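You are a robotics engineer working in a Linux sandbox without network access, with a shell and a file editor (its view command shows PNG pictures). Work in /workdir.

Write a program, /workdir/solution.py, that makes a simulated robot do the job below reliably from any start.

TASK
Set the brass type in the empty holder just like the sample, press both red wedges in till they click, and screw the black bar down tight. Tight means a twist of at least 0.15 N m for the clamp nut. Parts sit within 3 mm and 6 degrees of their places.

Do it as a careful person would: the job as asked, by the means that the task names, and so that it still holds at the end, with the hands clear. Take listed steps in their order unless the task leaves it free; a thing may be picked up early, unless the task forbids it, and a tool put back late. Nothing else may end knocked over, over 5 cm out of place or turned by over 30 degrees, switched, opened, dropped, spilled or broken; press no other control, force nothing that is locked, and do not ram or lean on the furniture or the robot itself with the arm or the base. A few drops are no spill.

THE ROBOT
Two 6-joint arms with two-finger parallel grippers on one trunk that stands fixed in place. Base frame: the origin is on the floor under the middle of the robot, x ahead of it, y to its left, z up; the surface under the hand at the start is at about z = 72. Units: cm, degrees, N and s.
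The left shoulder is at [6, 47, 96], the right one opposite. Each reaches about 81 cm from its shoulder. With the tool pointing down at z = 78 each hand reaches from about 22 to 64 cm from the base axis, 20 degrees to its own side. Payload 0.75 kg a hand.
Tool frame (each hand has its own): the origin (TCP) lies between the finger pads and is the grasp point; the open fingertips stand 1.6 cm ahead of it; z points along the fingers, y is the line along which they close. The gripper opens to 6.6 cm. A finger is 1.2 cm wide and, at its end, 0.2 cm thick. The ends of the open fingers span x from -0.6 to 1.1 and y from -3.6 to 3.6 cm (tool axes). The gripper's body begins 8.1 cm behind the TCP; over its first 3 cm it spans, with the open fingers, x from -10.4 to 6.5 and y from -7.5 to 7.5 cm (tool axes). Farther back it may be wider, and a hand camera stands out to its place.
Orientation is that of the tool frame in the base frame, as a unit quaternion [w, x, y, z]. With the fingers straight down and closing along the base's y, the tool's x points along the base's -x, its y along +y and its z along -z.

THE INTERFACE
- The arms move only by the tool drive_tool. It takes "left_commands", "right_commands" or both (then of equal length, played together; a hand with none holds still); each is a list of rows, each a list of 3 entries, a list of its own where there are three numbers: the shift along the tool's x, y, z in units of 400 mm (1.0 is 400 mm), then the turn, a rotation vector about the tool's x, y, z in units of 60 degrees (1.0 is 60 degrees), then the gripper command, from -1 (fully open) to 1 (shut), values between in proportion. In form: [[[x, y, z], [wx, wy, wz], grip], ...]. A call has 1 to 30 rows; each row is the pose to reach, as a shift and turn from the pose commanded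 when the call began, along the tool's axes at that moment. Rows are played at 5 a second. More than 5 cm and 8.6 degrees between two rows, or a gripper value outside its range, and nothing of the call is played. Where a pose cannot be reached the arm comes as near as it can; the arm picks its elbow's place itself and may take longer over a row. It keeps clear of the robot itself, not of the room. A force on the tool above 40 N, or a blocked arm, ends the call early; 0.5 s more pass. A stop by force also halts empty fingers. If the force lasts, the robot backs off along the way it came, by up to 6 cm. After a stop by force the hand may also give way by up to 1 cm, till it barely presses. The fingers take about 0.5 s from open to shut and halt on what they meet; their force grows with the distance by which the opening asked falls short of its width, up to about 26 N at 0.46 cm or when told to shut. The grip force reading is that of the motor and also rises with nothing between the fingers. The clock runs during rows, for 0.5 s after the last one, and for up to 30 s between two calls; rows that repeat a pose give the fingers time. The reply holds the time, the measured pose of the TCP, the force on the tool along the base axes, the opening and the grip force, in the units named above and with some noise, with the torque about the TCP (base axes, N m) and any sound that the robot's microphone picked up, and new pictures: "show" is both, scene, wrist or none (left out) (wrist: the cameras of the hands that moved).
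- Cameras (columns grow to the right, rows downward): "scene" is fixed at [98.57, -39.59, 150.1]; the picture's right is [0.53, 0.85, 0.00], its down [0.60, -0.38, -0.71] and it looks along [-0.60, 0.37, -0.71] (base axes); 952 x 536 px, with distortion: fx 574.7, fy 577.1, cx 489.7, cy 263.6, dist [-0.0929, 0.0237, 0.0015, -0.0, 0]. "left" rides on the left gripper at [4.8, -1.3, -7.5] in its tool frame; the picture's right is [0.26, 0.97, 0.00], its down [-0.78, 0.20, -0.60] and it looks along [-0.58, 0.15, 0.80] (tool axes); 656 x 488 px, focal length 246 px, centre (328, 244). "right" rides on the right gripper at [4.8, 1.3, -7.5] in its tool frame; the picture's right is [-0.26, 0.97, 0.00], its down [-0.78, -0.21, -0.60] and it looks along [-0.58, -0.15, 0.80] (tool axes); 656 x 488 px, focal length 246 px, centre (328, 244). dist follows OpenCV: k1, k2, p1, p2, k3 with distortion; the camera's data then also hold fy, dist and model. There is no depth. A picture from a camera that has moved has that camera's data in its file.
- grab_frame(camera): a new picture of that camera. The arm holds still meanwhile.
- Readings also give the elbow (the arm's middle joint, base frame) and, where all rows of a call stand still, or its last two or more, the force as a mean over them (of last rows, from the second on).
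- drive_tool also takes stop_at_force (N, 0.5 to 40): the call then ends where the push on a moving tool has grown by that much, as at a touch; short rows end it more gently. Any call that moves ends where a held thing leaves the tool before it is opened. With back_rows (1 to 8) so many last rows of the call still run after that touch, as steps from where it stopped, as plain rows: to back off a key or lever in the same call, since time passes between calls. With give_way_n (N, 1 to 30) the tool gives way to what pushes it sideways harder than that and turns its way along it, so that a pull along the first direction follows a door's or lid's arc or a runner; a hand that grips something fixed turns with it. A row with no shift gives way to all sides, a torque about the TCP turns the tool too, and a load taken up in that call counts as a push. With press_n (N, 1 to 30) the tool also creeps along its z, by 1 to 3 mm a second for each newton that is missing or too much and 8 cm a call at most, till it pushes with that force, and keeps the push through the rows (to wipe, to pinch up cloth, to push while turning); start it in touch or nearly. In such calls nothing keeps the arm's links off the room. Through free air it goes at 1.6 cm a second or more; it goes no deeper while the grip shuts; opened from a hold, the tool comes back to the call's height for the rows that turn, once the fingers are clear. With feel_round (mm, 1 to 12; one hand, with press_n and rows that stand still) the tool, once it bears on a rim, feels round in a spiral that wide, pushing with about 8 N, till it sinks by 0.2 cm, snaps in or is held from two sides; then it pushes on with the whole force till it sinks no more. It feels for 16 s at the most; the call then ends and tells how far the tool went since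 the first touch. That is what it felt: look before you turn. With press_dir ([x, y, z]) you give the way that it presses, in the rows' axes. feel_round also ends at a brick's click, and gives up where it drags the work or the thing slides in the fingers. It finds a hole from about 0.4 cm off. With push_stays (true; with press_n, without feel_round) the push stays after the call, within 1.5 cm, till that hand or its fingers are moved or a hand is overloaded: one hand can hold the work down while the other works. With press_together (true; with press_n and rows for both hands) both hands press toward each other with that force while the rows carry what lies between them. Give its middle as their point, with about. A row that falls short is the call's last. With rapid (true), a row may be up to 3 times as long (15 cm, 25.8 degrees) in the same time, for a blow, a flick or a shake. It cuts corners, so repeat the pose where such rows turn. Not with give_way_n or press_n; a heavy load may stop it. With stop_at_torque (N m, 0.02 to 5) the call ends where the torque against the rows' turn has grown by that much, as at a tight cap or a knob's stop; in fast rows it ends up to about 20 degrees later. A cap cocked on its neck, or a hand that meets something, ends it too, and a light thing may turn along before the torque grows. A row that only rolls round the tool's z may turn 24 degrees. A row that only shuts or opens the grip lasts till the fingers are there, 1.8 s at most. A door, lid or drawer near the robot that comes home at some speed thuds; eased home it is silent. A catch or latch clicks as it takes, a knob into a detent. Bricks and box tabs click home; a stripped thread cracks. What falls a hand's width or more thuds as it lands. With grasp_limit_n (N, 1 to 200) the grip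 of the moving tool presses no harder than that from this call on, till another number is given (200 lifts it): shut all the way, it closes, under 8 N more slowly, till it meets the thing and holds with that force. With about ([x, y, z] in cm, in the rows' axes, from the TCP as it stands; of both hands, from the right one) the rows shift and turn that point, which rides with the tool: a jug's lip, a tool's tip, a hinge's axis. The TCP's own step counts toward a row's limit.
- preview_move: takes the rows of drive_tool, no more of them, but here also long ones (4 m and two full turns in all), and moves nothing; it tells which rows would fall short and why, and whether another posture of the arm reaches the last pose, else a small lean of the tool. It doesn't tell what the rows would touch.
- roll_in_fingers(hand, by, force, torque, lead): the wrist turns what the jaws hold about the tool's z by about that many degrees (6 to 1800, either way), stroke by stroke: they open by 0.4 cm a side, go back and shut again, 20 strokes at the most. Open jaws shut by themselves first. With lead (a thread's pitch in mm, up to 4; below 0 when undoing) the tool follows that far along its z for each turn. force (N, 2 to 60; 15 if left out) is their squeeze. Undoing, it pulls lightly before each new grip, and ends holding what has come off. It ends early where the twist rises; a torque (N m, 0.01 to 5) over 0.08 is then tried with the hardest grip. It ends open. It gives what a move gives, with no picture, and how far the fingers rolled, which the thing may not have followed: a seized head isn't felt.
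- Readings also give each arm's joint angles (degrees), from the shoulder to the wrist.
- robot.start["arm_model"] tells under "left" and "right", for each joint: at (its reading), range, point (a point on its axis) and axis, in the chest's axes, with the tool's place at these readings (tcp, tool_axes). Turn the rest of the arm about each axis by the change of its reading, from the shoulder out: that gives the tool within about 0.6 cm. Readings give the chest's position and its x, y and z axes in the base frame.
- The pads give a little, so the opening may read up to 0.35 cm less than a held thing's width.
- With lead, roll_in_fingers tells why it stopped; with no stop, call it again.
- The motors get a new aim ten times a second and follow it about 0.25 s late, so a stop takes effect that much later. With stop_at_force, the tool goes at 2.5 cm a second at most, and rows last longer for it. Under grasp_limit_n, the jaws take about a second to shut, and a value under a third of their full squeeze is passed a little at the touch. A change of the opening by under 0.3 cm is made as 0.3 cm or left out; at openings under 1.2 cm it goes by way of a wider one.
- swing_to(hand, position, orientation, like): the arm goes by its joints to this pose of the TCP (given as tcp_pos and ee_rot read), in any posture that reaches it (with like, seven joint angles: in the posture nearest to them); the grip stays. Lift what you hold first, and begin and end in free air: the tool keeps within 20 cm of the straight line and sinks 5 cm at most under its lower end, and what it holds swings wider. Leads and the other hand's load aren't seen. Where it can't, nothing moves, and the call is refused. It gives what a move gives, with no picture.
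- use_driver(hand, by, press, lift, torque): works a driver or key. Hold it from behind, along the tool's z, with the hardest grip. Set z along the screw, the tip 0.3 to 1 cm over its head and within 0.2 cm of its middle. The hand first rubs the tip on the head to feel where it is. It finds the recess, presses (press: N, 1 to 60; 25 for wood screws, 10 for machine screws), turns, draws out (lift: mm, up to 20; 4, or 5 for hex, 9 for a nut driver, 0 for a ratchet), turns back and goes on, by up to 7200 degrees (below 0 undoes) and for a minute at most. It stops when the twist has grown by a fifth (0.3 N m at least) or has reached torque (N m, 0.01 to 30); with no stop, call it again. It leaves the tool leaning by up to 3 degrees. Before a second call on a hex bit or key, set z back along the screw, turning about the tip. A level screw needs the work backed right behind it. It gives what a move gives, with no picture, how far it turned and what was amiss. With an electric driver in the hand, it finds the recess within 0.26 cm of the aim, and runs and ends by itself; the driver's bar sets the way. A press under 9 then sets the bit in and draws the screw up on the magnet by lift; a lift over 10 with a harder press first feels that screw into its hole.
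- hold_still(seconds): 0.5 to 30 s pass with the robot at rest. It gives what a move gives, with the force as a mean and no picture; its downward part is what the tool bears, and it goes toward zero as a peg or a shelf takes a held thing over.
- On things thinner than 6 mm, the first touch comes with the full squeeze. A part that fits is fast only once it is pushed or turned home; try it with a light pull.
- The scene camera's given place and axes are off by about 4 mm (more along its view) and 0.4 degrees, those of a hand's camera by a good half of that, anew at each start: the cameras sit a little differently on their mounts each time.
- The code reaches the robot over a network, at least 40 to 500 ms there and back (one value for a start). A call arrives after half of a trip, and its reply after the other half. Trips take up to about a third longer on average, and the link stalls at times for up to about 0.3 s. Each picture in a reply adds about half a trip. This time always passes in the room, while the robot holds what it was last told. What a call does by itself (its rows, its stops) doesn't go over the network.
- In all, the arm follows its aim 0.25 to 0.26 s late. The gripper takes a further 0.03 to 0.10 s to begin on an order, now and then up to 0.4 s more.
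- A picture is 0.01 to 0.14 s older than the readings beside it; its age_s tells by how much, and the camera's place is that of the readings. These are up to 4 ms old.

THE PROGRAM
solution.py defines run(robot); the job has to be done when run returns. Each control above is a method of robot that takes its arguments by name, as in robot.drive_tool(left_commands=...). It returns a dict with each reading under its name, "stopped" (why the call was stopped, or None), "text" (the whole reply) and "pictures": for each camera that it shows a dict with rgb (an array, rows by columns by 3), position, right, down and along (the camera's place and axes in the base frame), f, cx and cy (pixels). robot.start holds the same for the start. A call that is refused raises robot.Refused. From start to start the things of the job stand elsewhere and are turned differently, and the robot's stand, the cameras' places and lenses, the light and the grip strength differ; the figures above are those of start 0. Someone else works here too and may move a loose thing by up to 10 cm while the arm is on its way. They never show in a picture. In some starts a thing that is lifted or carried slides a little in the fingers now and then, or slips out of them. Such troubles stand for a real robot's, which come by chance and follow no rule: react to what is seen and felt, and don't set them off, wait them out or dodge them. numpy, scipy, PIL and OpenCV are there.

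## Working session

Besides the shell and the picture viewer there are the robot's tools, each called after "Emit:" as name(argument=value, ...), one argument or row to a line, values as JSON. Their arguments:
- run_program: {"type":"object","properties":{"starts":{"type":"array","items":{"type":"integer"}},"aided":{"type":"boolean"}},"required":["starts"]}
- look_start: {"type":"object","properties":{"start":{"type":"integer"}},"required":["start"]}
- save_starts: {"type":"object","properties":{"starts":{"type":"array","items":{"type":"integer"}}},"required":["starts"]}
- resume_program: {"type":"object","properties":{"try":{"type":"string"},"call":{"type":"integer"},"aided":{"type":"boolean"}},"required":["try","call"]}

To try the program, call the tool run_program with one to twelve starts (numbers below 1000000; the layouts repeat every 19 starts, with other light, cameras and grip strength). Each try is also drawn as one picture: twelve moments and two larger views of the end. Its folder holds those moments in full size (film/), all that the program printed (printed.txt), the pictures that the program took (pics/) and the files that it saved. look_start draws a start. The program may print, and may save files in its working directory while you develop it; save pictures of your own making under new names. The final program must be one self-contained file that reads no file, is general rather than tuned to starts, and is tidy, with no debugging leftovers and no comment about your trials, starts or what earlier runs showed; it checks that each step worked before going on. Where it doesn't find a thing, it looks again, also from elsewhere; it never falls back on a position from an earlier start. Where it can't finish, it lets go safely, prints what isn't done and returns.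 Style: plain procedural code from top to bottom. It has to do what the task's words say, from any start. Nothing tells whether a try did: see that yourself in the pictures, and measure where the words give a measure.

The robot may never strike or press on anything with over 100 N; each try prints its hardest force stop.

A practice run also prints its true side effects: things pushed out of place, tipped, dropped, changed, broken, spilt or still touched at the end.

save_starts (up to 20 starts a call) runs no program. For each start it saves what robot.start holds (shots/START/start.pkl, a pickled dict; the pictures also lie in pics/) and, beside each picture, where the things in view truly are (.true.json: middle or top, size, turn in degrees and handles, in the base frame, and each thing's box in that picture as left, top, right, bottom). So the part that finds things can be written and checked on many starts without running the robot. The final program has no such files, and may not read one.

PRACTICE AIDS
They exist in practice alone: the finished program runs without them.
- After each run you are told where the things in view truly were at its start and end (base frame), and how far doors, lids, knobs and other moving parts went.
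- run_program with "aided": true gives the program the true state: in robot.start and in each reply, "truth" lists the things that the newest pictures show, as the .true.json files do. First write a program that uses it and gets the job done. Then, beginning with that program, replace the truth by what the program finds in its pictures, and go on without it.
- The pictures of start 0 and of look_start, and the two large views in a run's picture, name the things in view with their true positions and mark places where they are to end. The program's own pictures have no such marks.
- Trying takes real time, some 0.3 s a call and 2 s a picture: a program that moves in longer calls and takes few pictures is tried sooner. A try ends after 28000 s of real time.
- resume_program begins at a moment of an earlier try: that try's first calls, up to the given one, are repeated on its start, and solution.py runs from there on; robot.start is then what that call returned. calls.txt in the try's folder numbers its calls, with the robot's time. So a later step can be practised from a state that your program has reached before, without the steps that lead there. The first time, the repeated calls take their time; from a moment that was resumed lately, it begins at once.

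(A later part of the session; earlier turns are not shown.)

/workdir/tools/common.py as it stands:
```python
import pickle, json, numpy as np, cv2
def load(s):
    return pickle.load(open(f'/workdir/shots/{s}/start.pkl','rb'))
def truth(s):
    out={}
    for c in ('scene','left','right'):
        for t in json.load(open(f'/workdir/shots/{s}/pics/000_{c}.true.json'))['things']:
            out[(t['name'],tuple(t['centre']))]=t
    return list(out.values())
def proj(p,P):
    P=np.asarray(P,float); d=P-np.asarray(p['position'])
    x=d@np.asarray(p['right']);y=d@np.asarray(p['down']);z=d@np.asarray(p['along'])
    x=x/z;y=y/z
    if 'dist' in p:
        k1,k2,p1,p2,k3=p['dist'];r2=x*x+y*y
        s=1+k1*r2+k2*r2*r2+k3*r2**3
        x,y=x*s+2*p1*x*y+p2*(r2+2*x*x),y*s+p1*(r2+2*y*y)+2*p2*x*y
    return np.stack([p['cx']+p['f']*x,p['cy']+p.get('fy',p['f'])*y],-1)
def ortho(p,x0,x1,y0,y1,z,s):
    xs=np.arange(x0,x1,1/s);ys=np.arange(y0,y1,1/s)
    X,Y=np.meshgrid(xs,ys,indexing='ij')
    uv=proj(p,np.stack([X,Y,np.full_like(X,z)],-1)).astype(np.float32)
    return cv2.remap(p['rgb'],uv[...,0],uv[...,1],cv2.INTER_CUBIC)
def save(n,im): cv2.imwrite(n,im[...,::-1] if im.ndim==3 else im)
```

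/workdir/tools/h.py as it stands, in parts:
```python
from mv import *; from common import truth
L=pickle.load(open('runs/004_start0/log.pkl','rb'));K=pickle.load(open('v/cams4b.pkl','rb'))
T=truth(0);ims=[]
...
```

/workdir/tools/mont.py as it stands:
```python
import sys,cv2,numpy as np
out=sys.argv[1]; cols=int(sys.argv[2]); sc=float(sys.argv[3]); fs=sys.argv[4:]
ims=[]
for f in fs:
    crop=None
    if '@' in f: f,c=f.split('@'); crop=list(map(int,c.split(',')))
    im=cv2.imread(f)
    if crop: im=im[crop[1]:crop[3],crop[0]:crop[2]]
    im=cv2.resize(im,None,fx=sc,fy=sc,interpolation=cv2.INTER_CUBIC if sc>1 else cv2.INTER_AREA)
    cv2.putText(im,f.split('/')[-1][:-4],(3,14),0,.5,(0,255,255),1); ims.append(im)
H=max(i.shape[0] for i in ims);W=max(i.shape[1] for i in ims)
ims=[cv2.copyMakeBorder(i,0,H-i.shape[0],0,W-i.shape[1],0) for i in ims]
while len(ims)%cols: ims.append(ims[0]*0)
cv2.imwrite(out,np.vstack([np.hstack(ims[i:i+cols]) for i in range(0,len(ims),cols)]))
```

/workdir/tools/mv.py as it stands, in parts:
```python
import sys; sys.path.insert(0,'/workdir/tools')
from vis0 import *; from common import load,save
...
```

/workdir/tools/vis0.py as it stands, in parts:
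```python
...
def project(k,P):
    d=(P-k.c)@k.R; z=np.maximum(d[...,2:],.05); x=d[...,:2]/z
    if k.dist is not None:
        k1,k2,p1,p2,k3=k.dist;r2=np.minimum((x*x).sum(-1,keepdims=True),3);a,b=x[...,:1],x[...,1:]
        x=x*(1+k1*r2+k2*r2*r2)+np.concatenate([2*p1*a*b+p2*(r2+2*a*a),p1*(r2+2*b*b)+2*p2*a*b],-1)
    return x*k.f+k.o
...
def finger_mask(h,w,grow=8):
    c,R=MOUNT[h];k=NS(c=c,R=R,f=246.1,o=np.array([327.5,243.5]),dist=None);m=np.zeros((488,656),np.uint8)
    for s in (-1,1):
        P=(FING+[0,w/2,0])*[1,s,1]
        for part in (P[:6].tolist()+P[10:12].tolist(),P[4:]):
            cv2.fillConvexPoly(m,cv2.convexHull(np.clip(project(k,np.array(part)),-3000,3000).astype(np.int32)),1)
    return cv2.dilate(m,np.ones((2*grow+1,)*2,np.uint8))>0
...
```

View /workdir/start0/pics/000_scene.png

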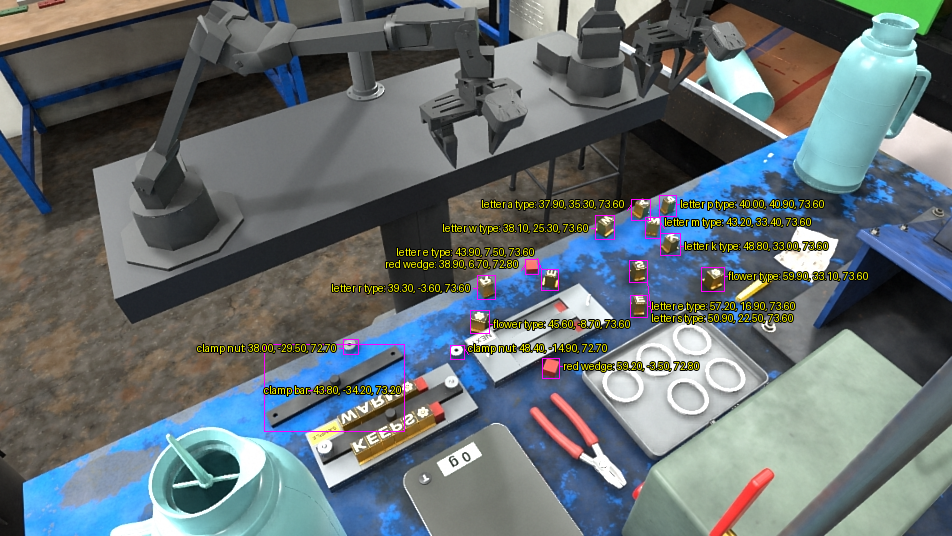

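```bash
cd /workdir; python - <<'E'
import pickle,sys
sys.path.insert(0,'tools')
from kin import *
from common import *
L=pickle.load(open('runs/004_start0/log.pkl','rb'))
for i,r in enumerate(L):
    if r.get('pictures'): print(i,r['tag'],r['hand'],np.round(r[r['hand']+'_tcp_pos'],1),list(r['pictures']))
for t in truth(0): print({k:v for k,v in t.items() if k not in ('box',)})
E
ls runs/003_start0/pics | head -60
```

```text
2 view left [50.6  2.8 88.7] ['left']
3 view left [50.6  0.5 83.5] ['left']
4 view left [50.7 -3.1 78.6] ['left']
5 view left [50.3  5.3 76.4] ['left']
7 view left [43.8  7.7 73.8] ['left']
8 view left [43.7  8.8 73.9] ['left']
9 view left [48.7  7.8 77.2] ['left']
11 view left [42.4  7.4 81.2] ['left']
12 view left [39.4  7.  76.6] ['left']
14 view left [38.9  6.9 78.3] ['left']
15 view left [39.4  6.7 76.6] ['left']
16 view left [37.5  7.1 77.3] ['left']
18 view left [36.5  7.3 76.2] ['left']
20 view left [40.  19.8 83.5] ['left']
21 type left [50.8 22.3 78. ] ['left']
22 type left [48.7 32.9 77.1] ['left']
23 type left [43.2 33.2 77.4] ['left']
24 type left [38.4 25.3 77.8] ['left']
25 type left [38.2 34.9 77.4] ['left']
26 type left [39.9 40.3 77.8] ['left']
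27 type left [59.6 33.3 78. ] ['left']
28 type left [57.1 17.  78.4] ['left']
29 type left [44.1  7.7 77.1] ['left']
31 fing left [36.5 14.2 91.3] ['left']
32 fing left [36.4 14.3 91.3] ['left']
33 fing left [36.4 14.3 91.3] ['left']
34 fing left [36.4 14.3 91.4] ['left']
35 fing left [36.3 14.3 91.4] ['left']
36 fing left [36.4 14.3 91.4] ['left']
37 fing left [36.3 14.4 91.4] ['left']
38 gripper right [35.7 -6.4 93.7] ['scene', 'right']
39 gripper right [37.6 -2.6 88.6] ['scene', 'right']
40 gripper right [45.8 -2.2 93.5] ['scene', 'right']
43 view right [ 49.4 -12.9  78.8] ['right']
44 view right [ 44.5 -10.8  77.7] ['right']
45 view right [ 39.6 -20.2  86.3] ['right']
46 view right [ 52.3 -27.1  86.8] ['right']
47 view right [ 52.6 -27.   81.4] ['right']
49 view right [ 47.9 -26.9  77.7] ['right']
50 view right [ 44.2 -33.8  77.6] ['right']
51 view right [ 43.9 -24.1  77.1] ['right']
53 view right [ 48.4 -15.2  76.8] ['right']
55 view right [ 38.3 -29.4  75.8] ['right']
{'name': 'letter k type', 'centre': [48.8, 33.0, 73.6], 'size': [2.1, 2.8, 3.3], 'yaw': 175.0, 'tilt': 0, 'foot_top_z': [72.0, 75.3]}
{'name': 'letter e type', 'centre': [43.9, 7.5, 73.6], 'size': [1.8, 2.8, 3.3], 'yaw': -46.0, 'tilt': 0, 'foot_top_z': [72.0, 75.3]}
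{'name': 'letter e type', 'centre': [57.2, 16.9, 73.6], 'size': [1.8, 2.8, 3.3], 'yaw': -118.0, 'tilt': 0, 'foot_top_z': [72.0, 75.3]}
{'name': 'letter p type', 'centre': [40.0, 40.9, 73.6], 'size': [1.9, 2.8, 3.3], 'yaw': -3.0, 'tilt': 0, 'foot_top_z': [72.0, 75.3]}
{'name': 'letter s type', 'centre': [50.9, 22.5, 73.6], 'size': [2.0, 2.8, 3.3], 'yaw': -107.0, 'tilt': 0, 'foot_top_z': [72.0, 75.3]}
{'name': 'flower type', 'centre': [59.9, 33.1, 73.6], 'size': [2.5, 2.8, 3.3], 'yaw': -96.0, 'tilt': 0, 'foot_top_z': [72.0, 75.3]}
{'name': 'letter w type', 'centre': [38.1, 25.3, 73.6], 'size': [2.7, 2.8, 3.3], 'yaw': -77.0, 'tilt': 0, 'foot_top_z': [72.0, 75.3]}
{'name': 'letter a type', 'centre': [37.9, 35.3, 73.6], 'size': [2.3, 2.8, 3.3], 'yaw': -175.0, 'tilt': 0, 'foot_top_z': [72.0, 75.3]}
{'name': 'letter r type', 'centre': [39.3, -3.6, 73.6], 'size': [2.2, 2.8, 3.3], 'yaw': -93.0, 'tilt': 0, 'foot_top_z': [72.0, 75.3]}
{'name': 'letter m type', 'centre': [43.2, 33.4, 73.6], 'size': [2.4, 2.8, 3.3], 'yaw': 43.0, 'tilt': 0, 'foot_top_z': [72.0, 75.3]}
{'name': 'flower type', 'centre': [45.6, -8.7, 73.6], 'size': [2.5, 2.8, 3.3], 'yaw': -139.0, 'tilt': 0, 'foot_top_z': [72.0, 75.3]}
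{'name': 'clamp bar', 'centre': [43.8, -34.2, 73.2], 'size': [22.8, 2.7, 2.4], 'yaw': -87.0, 'tilt': 0, 'foot_top_z': [72.0, 74.4]}
{'name': 'red wedge', 'centre': [59.2, -3.5, 72.8], 'size': [1.6, 2.1, 2.4], 'yaw': 127.0, 'tilt': 90, 'foot_top_z': [72.0, 73.6]}
{'name': 'clamp nut', 'centre': [48.4, -14.9, 72.7], 'size': [2.2, 2.2, 1.3], 'yaw': 118.0, 'tilt': 0, 'foot_top_z': [72.0, 73.3]}
{'name': 'red wedge', 'centre': [38.9, 6.7, 72.8], 'size': [1.6, 2.1, 2.4], 'yaw': -28.0, 'tilt': 90, 'foot_top_z': [72.0, 73.6]}
{'name': 'clamp nut', 'centre': [38.0, -29.5, 72.7], 'size': [2.2, 2.2, 1.3], 'yaw': -86.0, 'tilt': 0, 'foot_top_z': [72.0, 73.3]}
000_left.json
000_left.png
000_right.json
000_right.png
000_scene.json
000_scene.png
001_right.json
001_right.png
001_scene.json
001_scene.png
002_right.json
002_right.png
002_scene.json
002_scene.png
003_right.json
003_right.png
003_scene.json
003_scene.png
004_right.json
004_right.png
004_scene.json
004_scene.png
005_right.json
005_right.png
005_scene.json
005_scene.png
006_right.json
006_right.png
006_scene.json
006_scene.png
007_right.json
007_right.png
007_scene.json
007_scene.png
008_right.json
008_right.png
008_scene.json
008_scene.png
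009_right.json
009_right.png
009_scene.json
009_scene.png
010_right.json
010_right.png
010_scene.json
010_scene.png
011_right.json
011_right.png
011_scene.json
011_scene.png
012_right.json
012_right.png
012_scene.json
012_scene.png
013_right.json
013_right.png
013_scene.json
013_scene.png
```

```bash
cd /workdir; X=runs/004_start0/x; python tools/mont.py v/m.png 3 0.9 $X/3l.png $X/7l.png $X/9l.png $X/14l.png $X/16l.png $X/21l.png $X/47r.png $X/49r.png $X/50r.png
```

```text
(no output)
```

View /workdir/v/m.png

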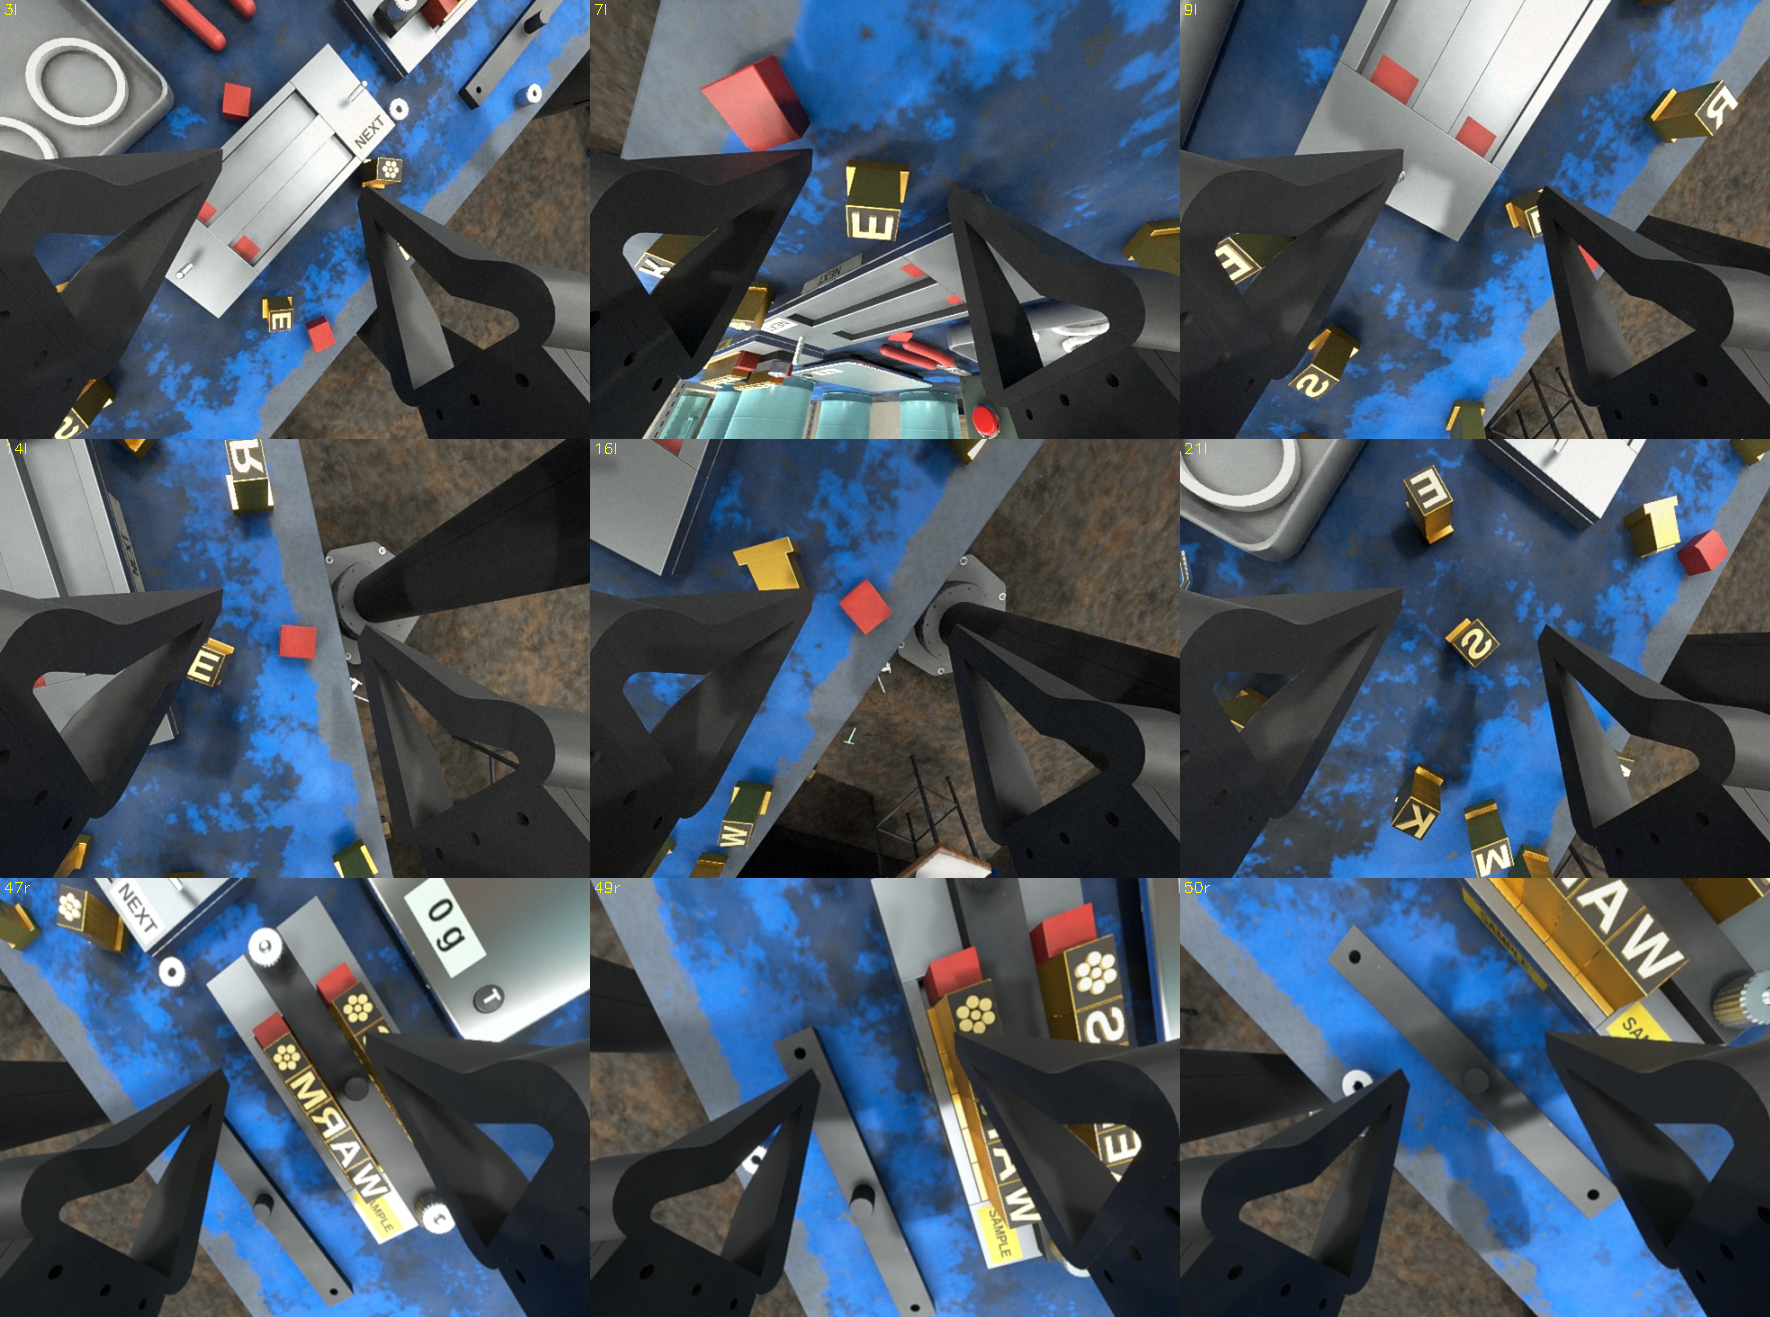

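```bash
cd /workdir; X=runs/004_start0/x; python tools/mont.py v/m.png 4 3 $X/7l.png@250,150,400,290 $X/7l.png@110,40,260,180 $X/8l.png@250,150,400,290 $X/8l.png@120,20,330,160 $X/16l.png@130,70,280,210 $X/15l.png@240,130,390,270 $X/18l.png@240,100,390,240 $X/21l.png@480,30,630,170 $X/49r.png@320,50,470,190 $X/49r.png@460,10,610,150 $X/53r.png@250,130,400,270 $X/55r.png@250,130,400,270
```

```text
(no output)
```

View /workdir/v/m.png

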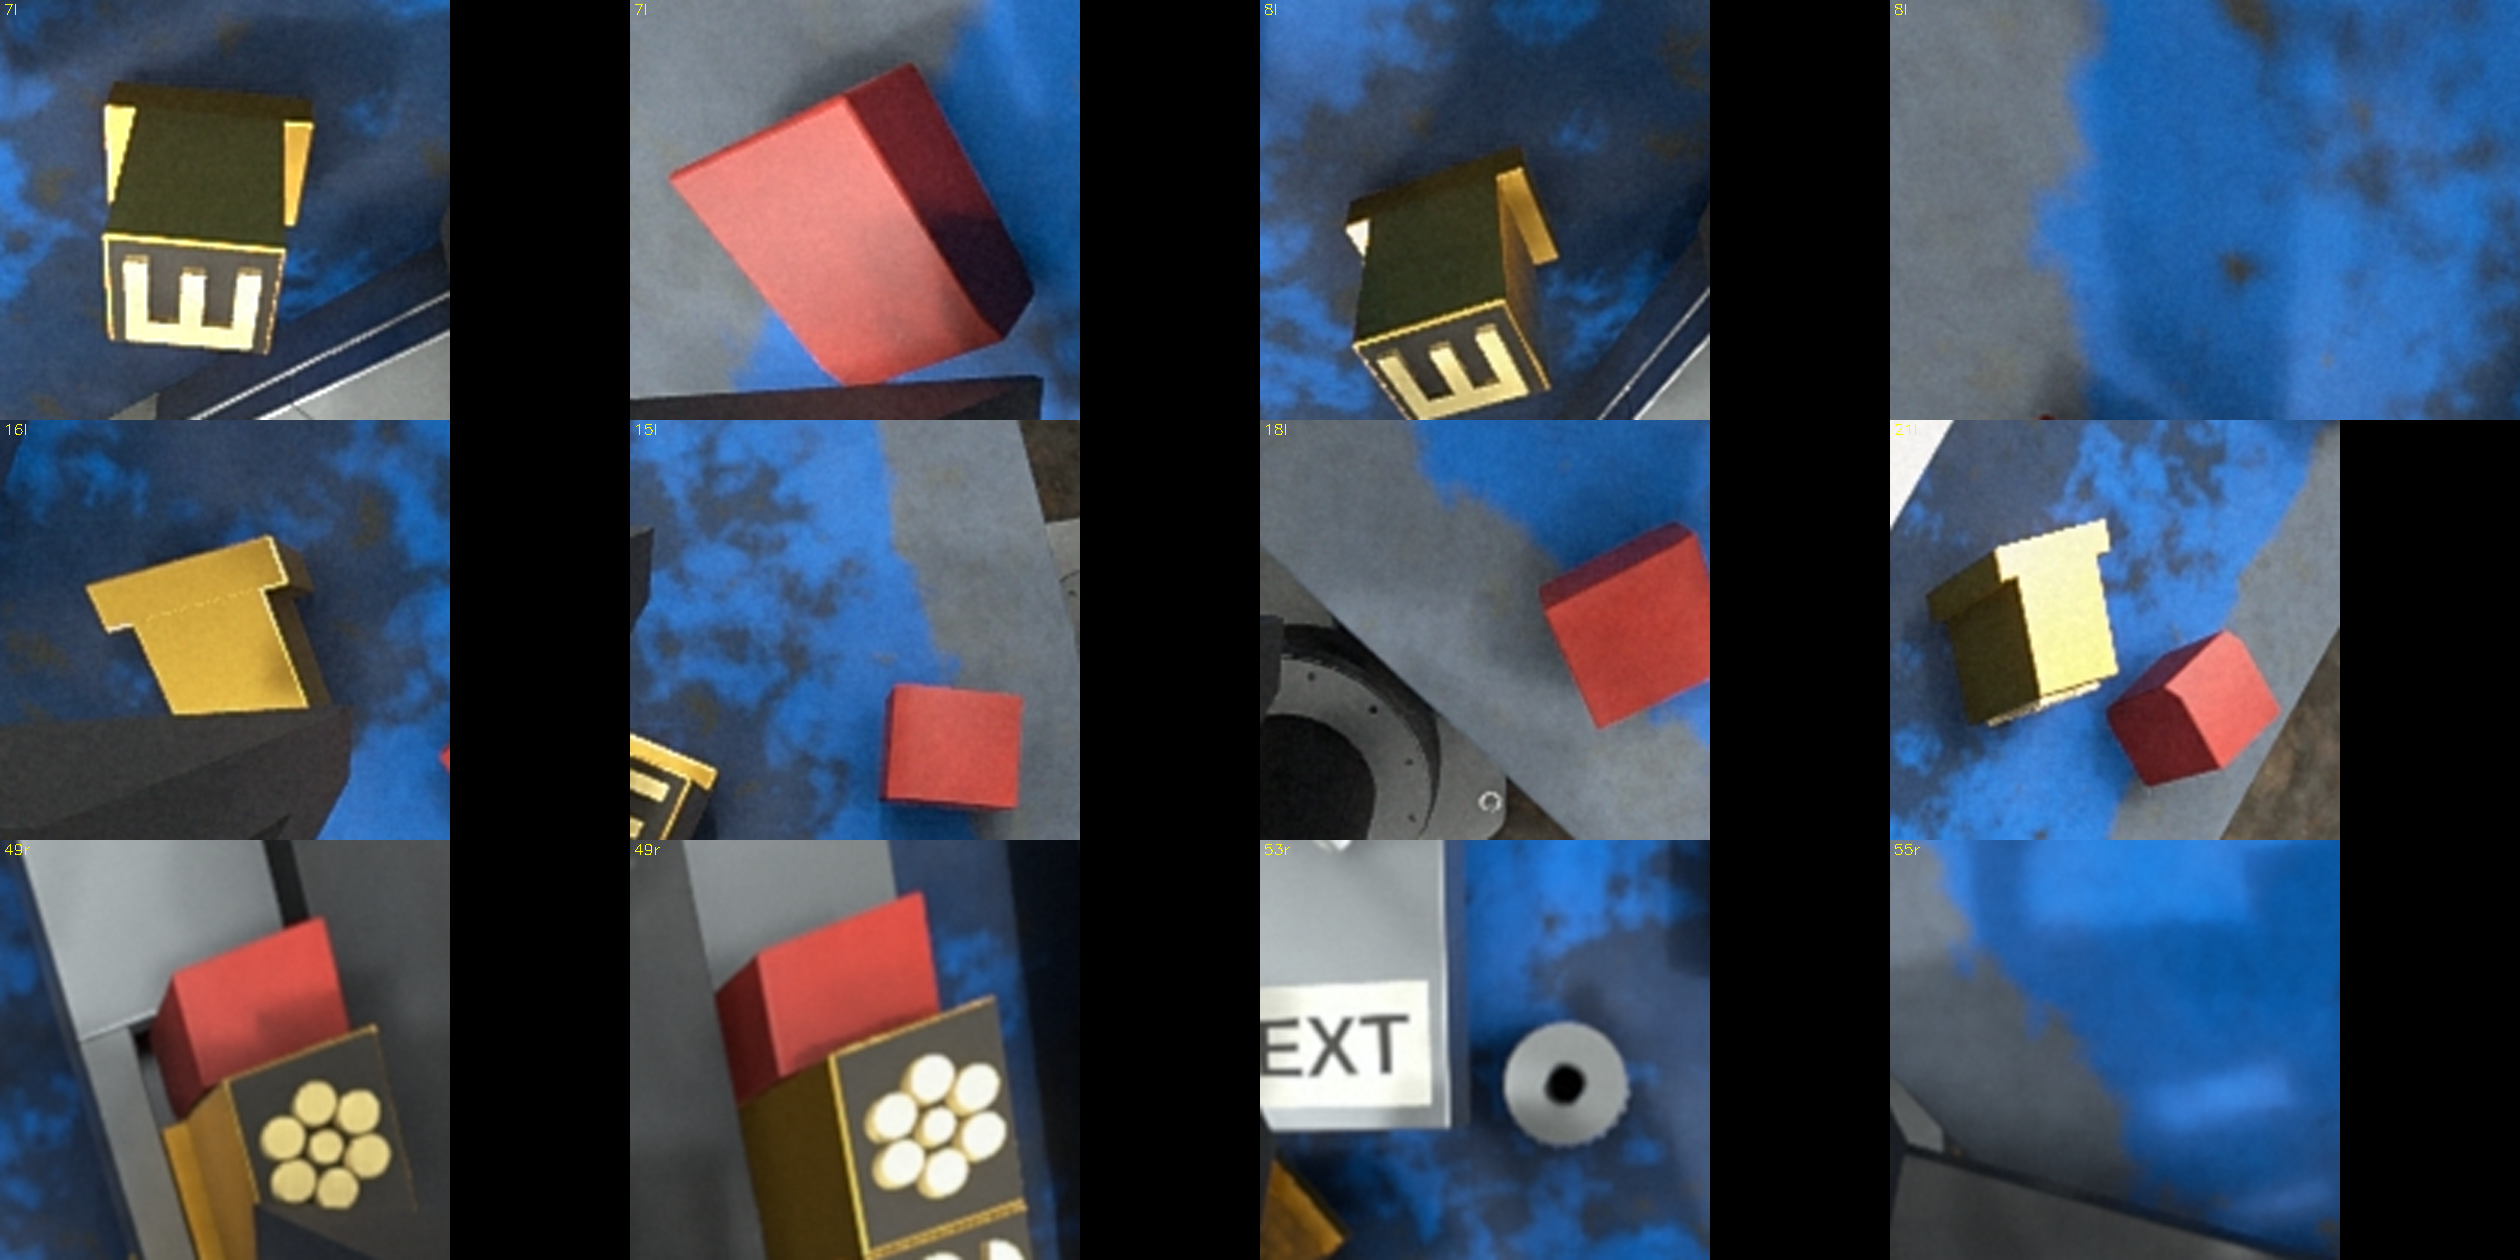

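```bash
cd /workdir; cat > tools/k.py <<'E'
from mv import *
L=pickle.load(open('runs/004_start0/log.pkl','rb'));K=pickle.load(open('v/cams4b.pkl','rb'))
print(sorted(K))
def patch(k,P,sc,n=70):
    uv=project(k,np.array(P,float));M=np.array([[sc,0,n*sc/2-sc*uv[0]],[0,sc,n*sc/2-sc*uv[1]]]);return cv2.warpAffine(k.rgb,M,(int(n*sc),)*2,flags=cv2.INTER_CUBIC)
ims=[]
for i in sorted(K):
  for P in ([38.9,6.7,72.8],[59.2,-3.5,72.8]):
    k=K[i];d=np.linalg.norm(k.c-P);uv=project(k,np.array(P))
    if d<16 and (uv>20).all() and (uv<[636,468]).all() and not finger_mask(L[i]['hand'],6.59,0)[int(uv[1]),int(uv[0])]:
        n=246*4.2/d*1.2;im=cv2.resize(patch(k,P,4,n),(400,400));cv2.putText(im,'%d %s'%(i,(k.c-P).round(0)),(3,14),0,.5,(255,255,0),1);ims.append(im)
while len(ims)%5: ims.append(ims[0]*0)
save('v/m.png',np.vstack([np.hstack(ims[i:i+5]) for i in range(0,len(ims),5)]))
E
python tools/k.py
```

```text
[2, 3, 4, 5, 7, 8, 9, 11, 12, 14, 15, 16, 18, 20, 21, 22, 23, 24, 25, 26, 27, 28, 29, 31, 32, 33, 34, 35, 36, 37, 43, 44, 45, 46, 47, 49, 50, 51, 53, 55]
```

View /workdir/v/m.png

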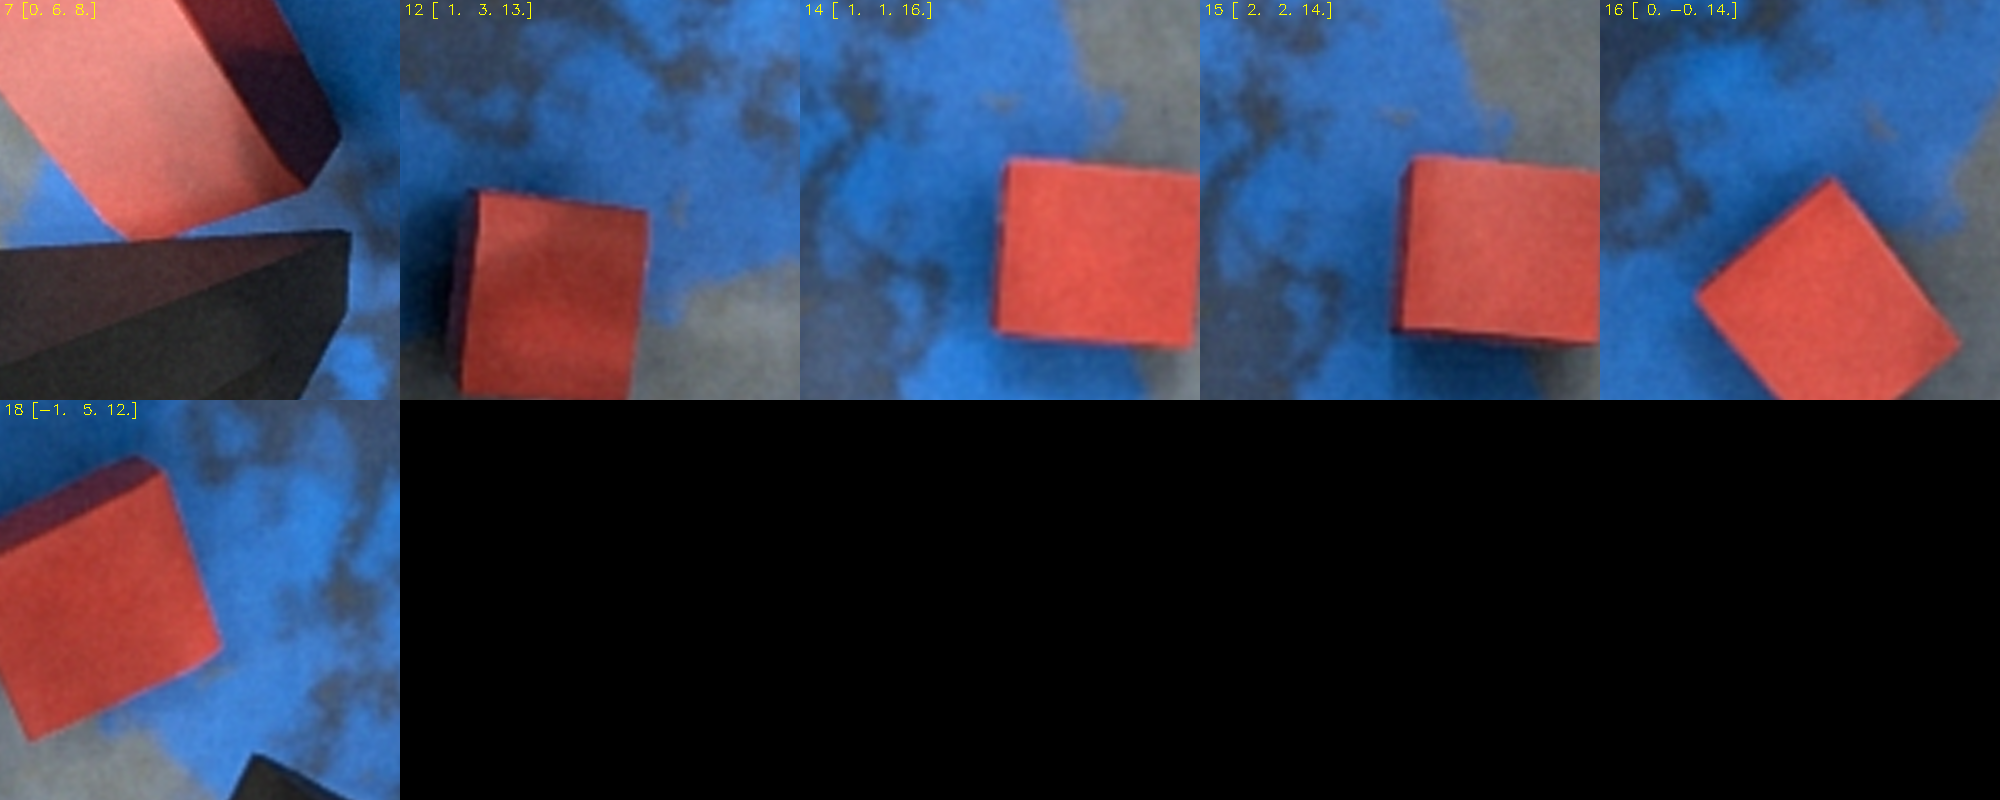

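```bash
cd /workdir; cat > tools/l.py <<'E'
import sys; sys.path.insert(0,'/workdir/tools')
from common import *
ims=[]
for s in range(19):
    r=load(s);im=ortho(r['pictures']['scene'],22,82,-55,55,73.5,4.4)[::-1,::-1].copy();cv2.putText(im,str(s),(3,14),0,.6,(255,255,0),2);ims.append(im)
    print(s,np.round(r['pictures']['scene']['position']),np.round(r['left_tcp_pos']),np.round(r['right_tcp_pos']),r['chest position'])
ims.append(ims[0]*0)
save('v/m.png',np.vstack([np.hstack(ims[i:i+4]) for i in range(0,20,4)]))
r=load(0);print({k:v for k,v in r['pictures']['left'].items() if k!='rgb'});print(r['left_ee_rot'],r['left_tcp_pos'],r['left_joint angles'])
E
python tools/l.py
```

```text
0 [ 99. -40. 150.] [ 41.  30. 104.] [35. -3. 99.] [-0.0, 0.01, 96.02]
1 [ 91.  14. 163.] [ 37.  29. 105.] [ 35.  -5. 102.] [-0.0, -0.01, 96.0]
2 [ 98.  20. 155.] [ 44.  31. 101.] [34. -9. 97.] [-0.0, 0.01, 96.0]
3 [ 78. -73. 139.] [ 36.  22. 106.] [34. -9. 99.] [-0.01, -0.02, 95.99]
4 [ 53. -58. 161.] [ 37.  29. 103.] [ 29.  -3. 101.] [0.01, 0.01, 95.99]
5 [100.   4. 157.] [ 35.  23. 107.] [ 35.  -5. 101.] [-0.02, 0.0, 95.98]
6 [ 66. -61. 145.] [ 31.  40. 107.] [28.  3. 98.] [-0.01, 0.01, 95.99]
7 [ 64.  44. 165.] [33. 36. 99.] [ 35.  -5. 100.] [-0.01, 0.0, 95.98]
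8 [ 19.  73. 136.] [ 35.  22. 107.] [ 28.  -5. 107.] [0.0, -0.01, 96.01]
9 [114.  20. 142.] [35. 22. 99.] [ 35.  -6. 101.] [0.0, -0.01, 96.02]
10 [ 97.  50. 137.] [ 37.  28. 101.] [ 29.  -2. 104.] [-0.01, -0.0, 96.0]
11 [-13.  27. 161.] [36. 21. 98.] [ 34.  -7. 100.] [0.01, -0.02, 95.99]
12 [ 83.  56. 149.] [ 43.  37. 102.] [35. -4. 98.] [-0.01, -0.01, 95.99]
13 [ 91.  52. 145.] [37. 19. 97.] [ 33. -12.  98.] [-0.0, 0.01, 95.99]
14 [111. -39. 136.] [ 42.  35. 105.] [28. -7. 94.] [0.02, -0.02, 96.0]
15 [112.  15. 140.] [39. 36. 97.] [ 29.  -3. 103.] [-0.01, -0.01, 96.0]
16 [ 84.  36. 164.] [ 36.  21. 104.] [ 35.  -4. 101.] [-0.02, 0.01, 96.01]
17 [ 69. -59. 152.] [36. 21. 99.] [ 29.  -4. 104.] [-0.01, -0.01, 96.01]
18 [ 95.  25. 160.] [ 33.  14. 102.] [ 27.  -9. 107.] [-0.01, 0.01, 96.01]
{'position': array([ 35.97,  28.72, 111.61]), 'right': array([-0.2526,  0.9675,  0.0134]), 'down': array([0.7878, 0.1975, 0.5835]), 'along': array([ 0.5618,  0.1579, -0.812 ]), 'f': 246.1, 'cx': 328.0, 'cy': 244.0, 'age_s': 0.024}
[-0.01, 0.001, 1.0, 0.004] [40.58, 30.02, 104.11] [26.1, 5.8, 0.0, 86.4, 0.0, 89.0, 25.9]
```

View /workdir/v/m.png

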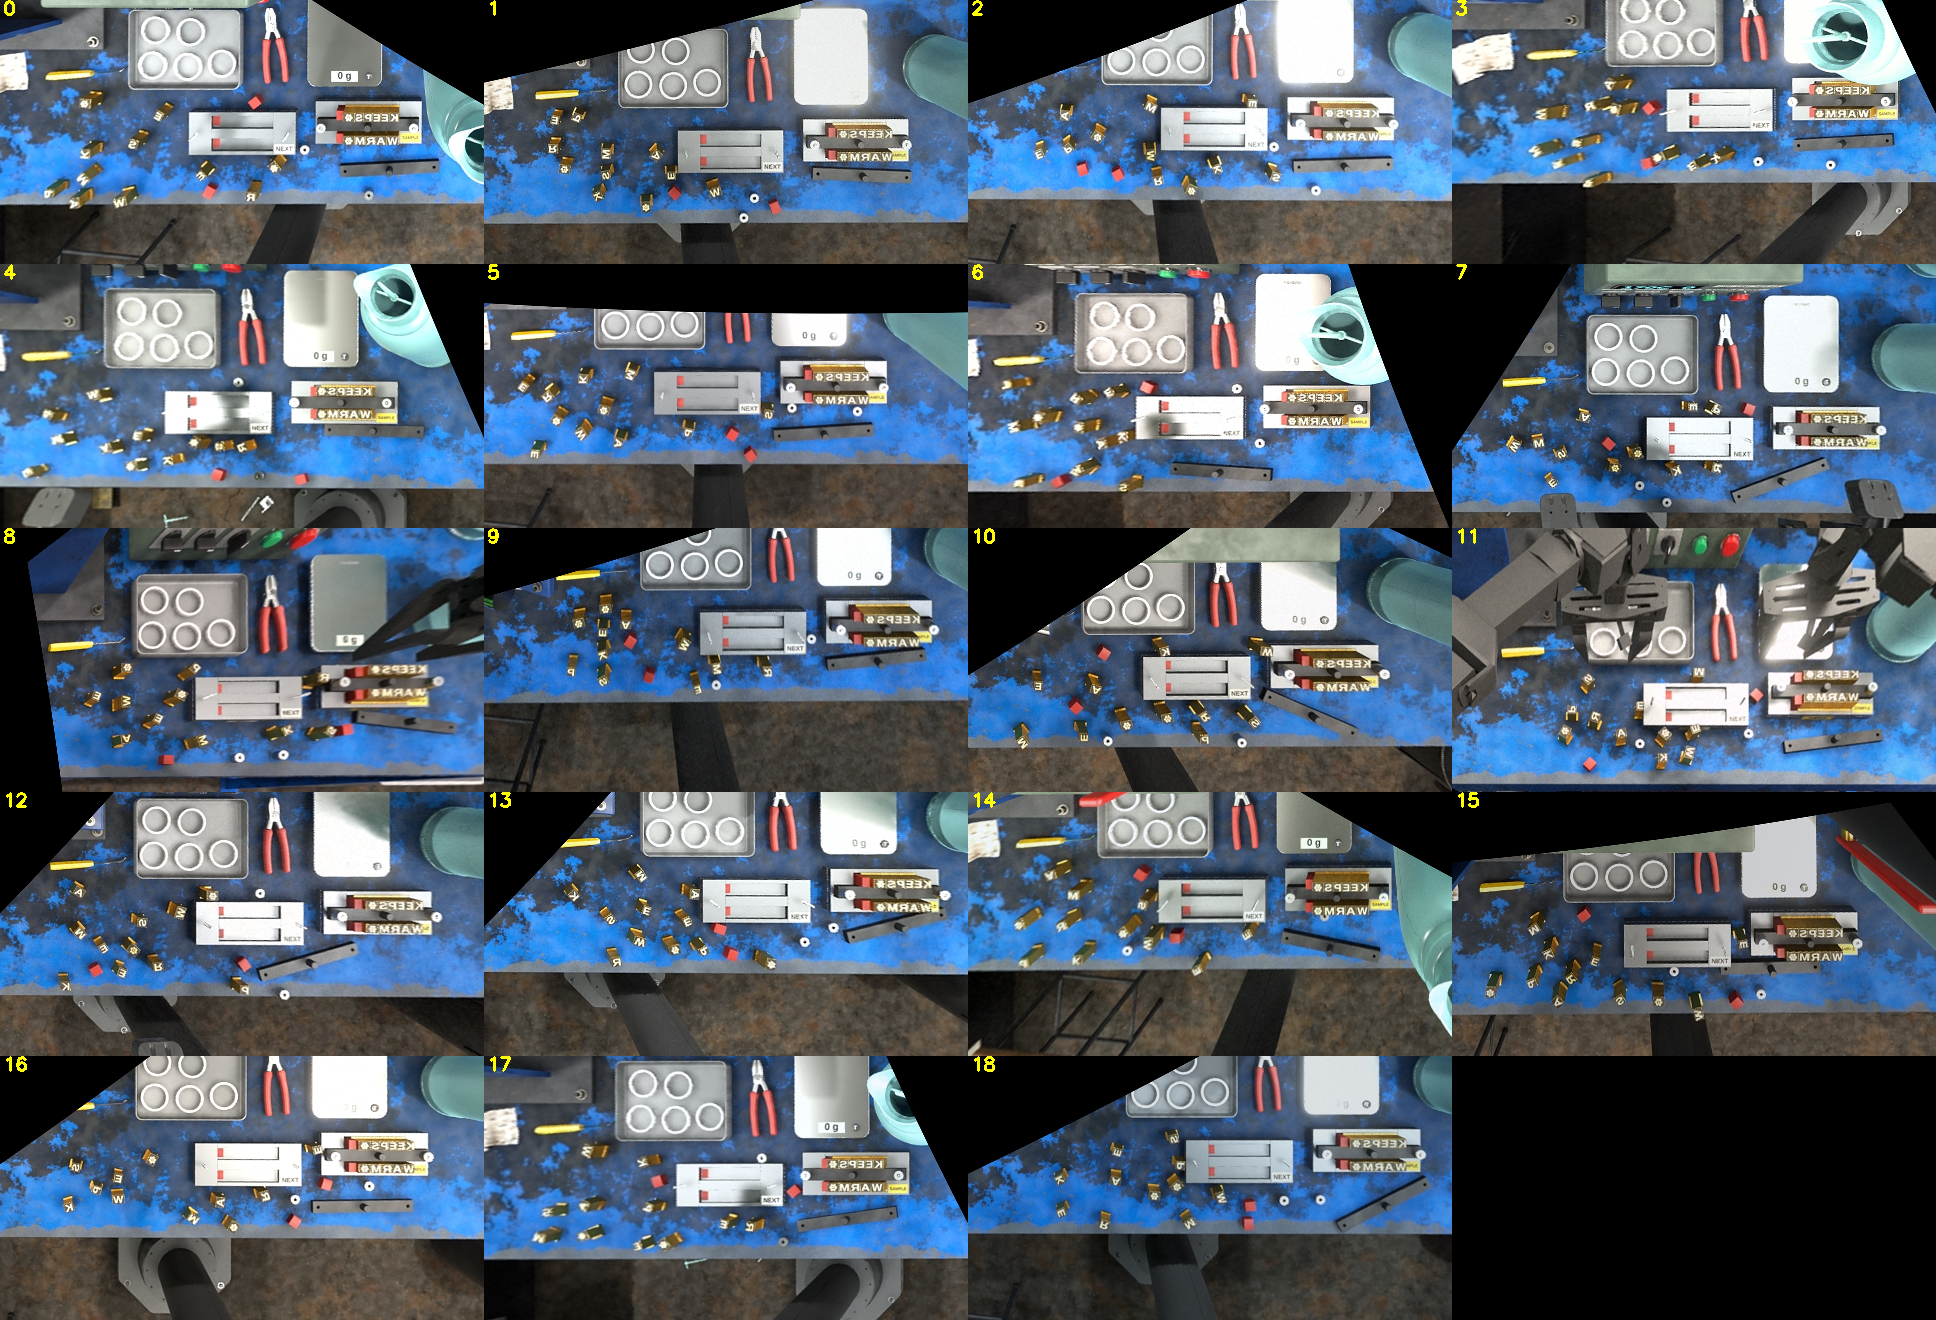

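```bash
cd /workdir; cat > tools/m.py <<'E'
from mv import *
L=pickle.load(open('runs/004_start0/log.pkl','rb'))
ims=[]
for i in (31,33,34,35,36,37):
    r=L[i];im=r['pictures']['left']['rgb'].copy();m=finger_mask('left',r['left_width'],1)
    im=(255*(im/255.)**.6).astype(np.uint8)
    c,_=cv2.findContours(m.astype(np.uint8),cv2.RETR_LIST,cv2.CHAIN_APPROX_NONE);cv2.drawContours(im,c,-1,(0,255,0),1);cv2.putText(im,str(r['left_width']),(3,14),0,.6,(255,255,0),2);ims.append(im)
save('v/m.png',np.vstack([np.hstack(ims[:3]),np.hstack(ims[3:])]))
E
python tools/m.py; python tools/i.py | grep -A1 -E '^(left|right)'
```

```text
left 0 off [ 1.3 -0.2 -0.5 -4.   0.1  1.3] base [-1.04  1.12 -0.03 -0.07  0.65  0.01] mount [ 0.01  0.09 -0.13 -0.07 -0.23 -0.01] flex [0. 0. 0. 0. 0. 0.] play [0. 0. 0. 0. 0. 0.] 
   rms [0.07 0.06 0.07 0.32 0.44 0.16]
left 1 off [ 1.2 -0.6 -0.1 -4.   0.4  1.1] base [-1.07  1.24 -0.29 -0.02  0.65  0.01] mount [ 0.03  0.1  -0.22  0.02 -0.37 -0.01] flex [ 0.    0.05 -0.27 -0.55 -0.09  0.22] play [0. 0. 0. 0. 0. 0.] 
   rms [0.06 0.05 0.05 0.28 0.46 0.15]
left 2 off [ 1.2 -0.5 -0.1 -4.   0.4  1.1] base [-1.08  1.25 -0.3  -0.    0.67  0.01] mount [ 0.02  0.1  -0.2   0.03 -0.38 -0.01] flex [ 0.    0.05 -0.28 -0.58  0.29  0.12] play [-0.   -0.06 -0.01  0.01 -0.09  0.72] 
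   rms [0.06 0.05 0.05 0.27 0.47 0.14]
--
right 0 off [ 0.2  0.1 -0.4 -0.7 -2.4  0.4] base [-1.77  0.61  0.05 -0.03  0.16 -0.1 ] mount [-0.02  0.13  0.06  0.03  0.19 -0.01] flex [0. 0. 0. 0. 0. 0.] play [0. 0. 0. 0. 0. 0.] 
   rms [0.05 0.04 0.08 0.37 0.27 0.31]
right 1 off [ 0.1  1.  -0.7 -0.7 -2.4  0.3] base [-1.85  0.64  0.22 -0.01  0.13 -0.11] mount [-0.02  0.13  0.07  0.05  0.19 -0.01] flex [-0.   -0.08  0.05 -0.04  0.37  0.08] play [0. 0. 0. 0. 0. 0.] 
   rms [0.04 0.04 0.07 0.36 0.27 0.32]
right 2 off [ 0.1  1.  -0.8 -0.6 -2.4  0.2] base [-1.85  0.65  0.21 -0.05  0.1  -0.11] mount [-0.03  0.13  0.09  0.05  0.16 -0.02] flex [ 0.   -0.1   0.12 -0.65  1.1   0.09] play [-0.    0.11 -0.09  0.1  -0.18  0.47] 
   rms [0.04 0.03 0.07 0.36 0.26 0.32]
```

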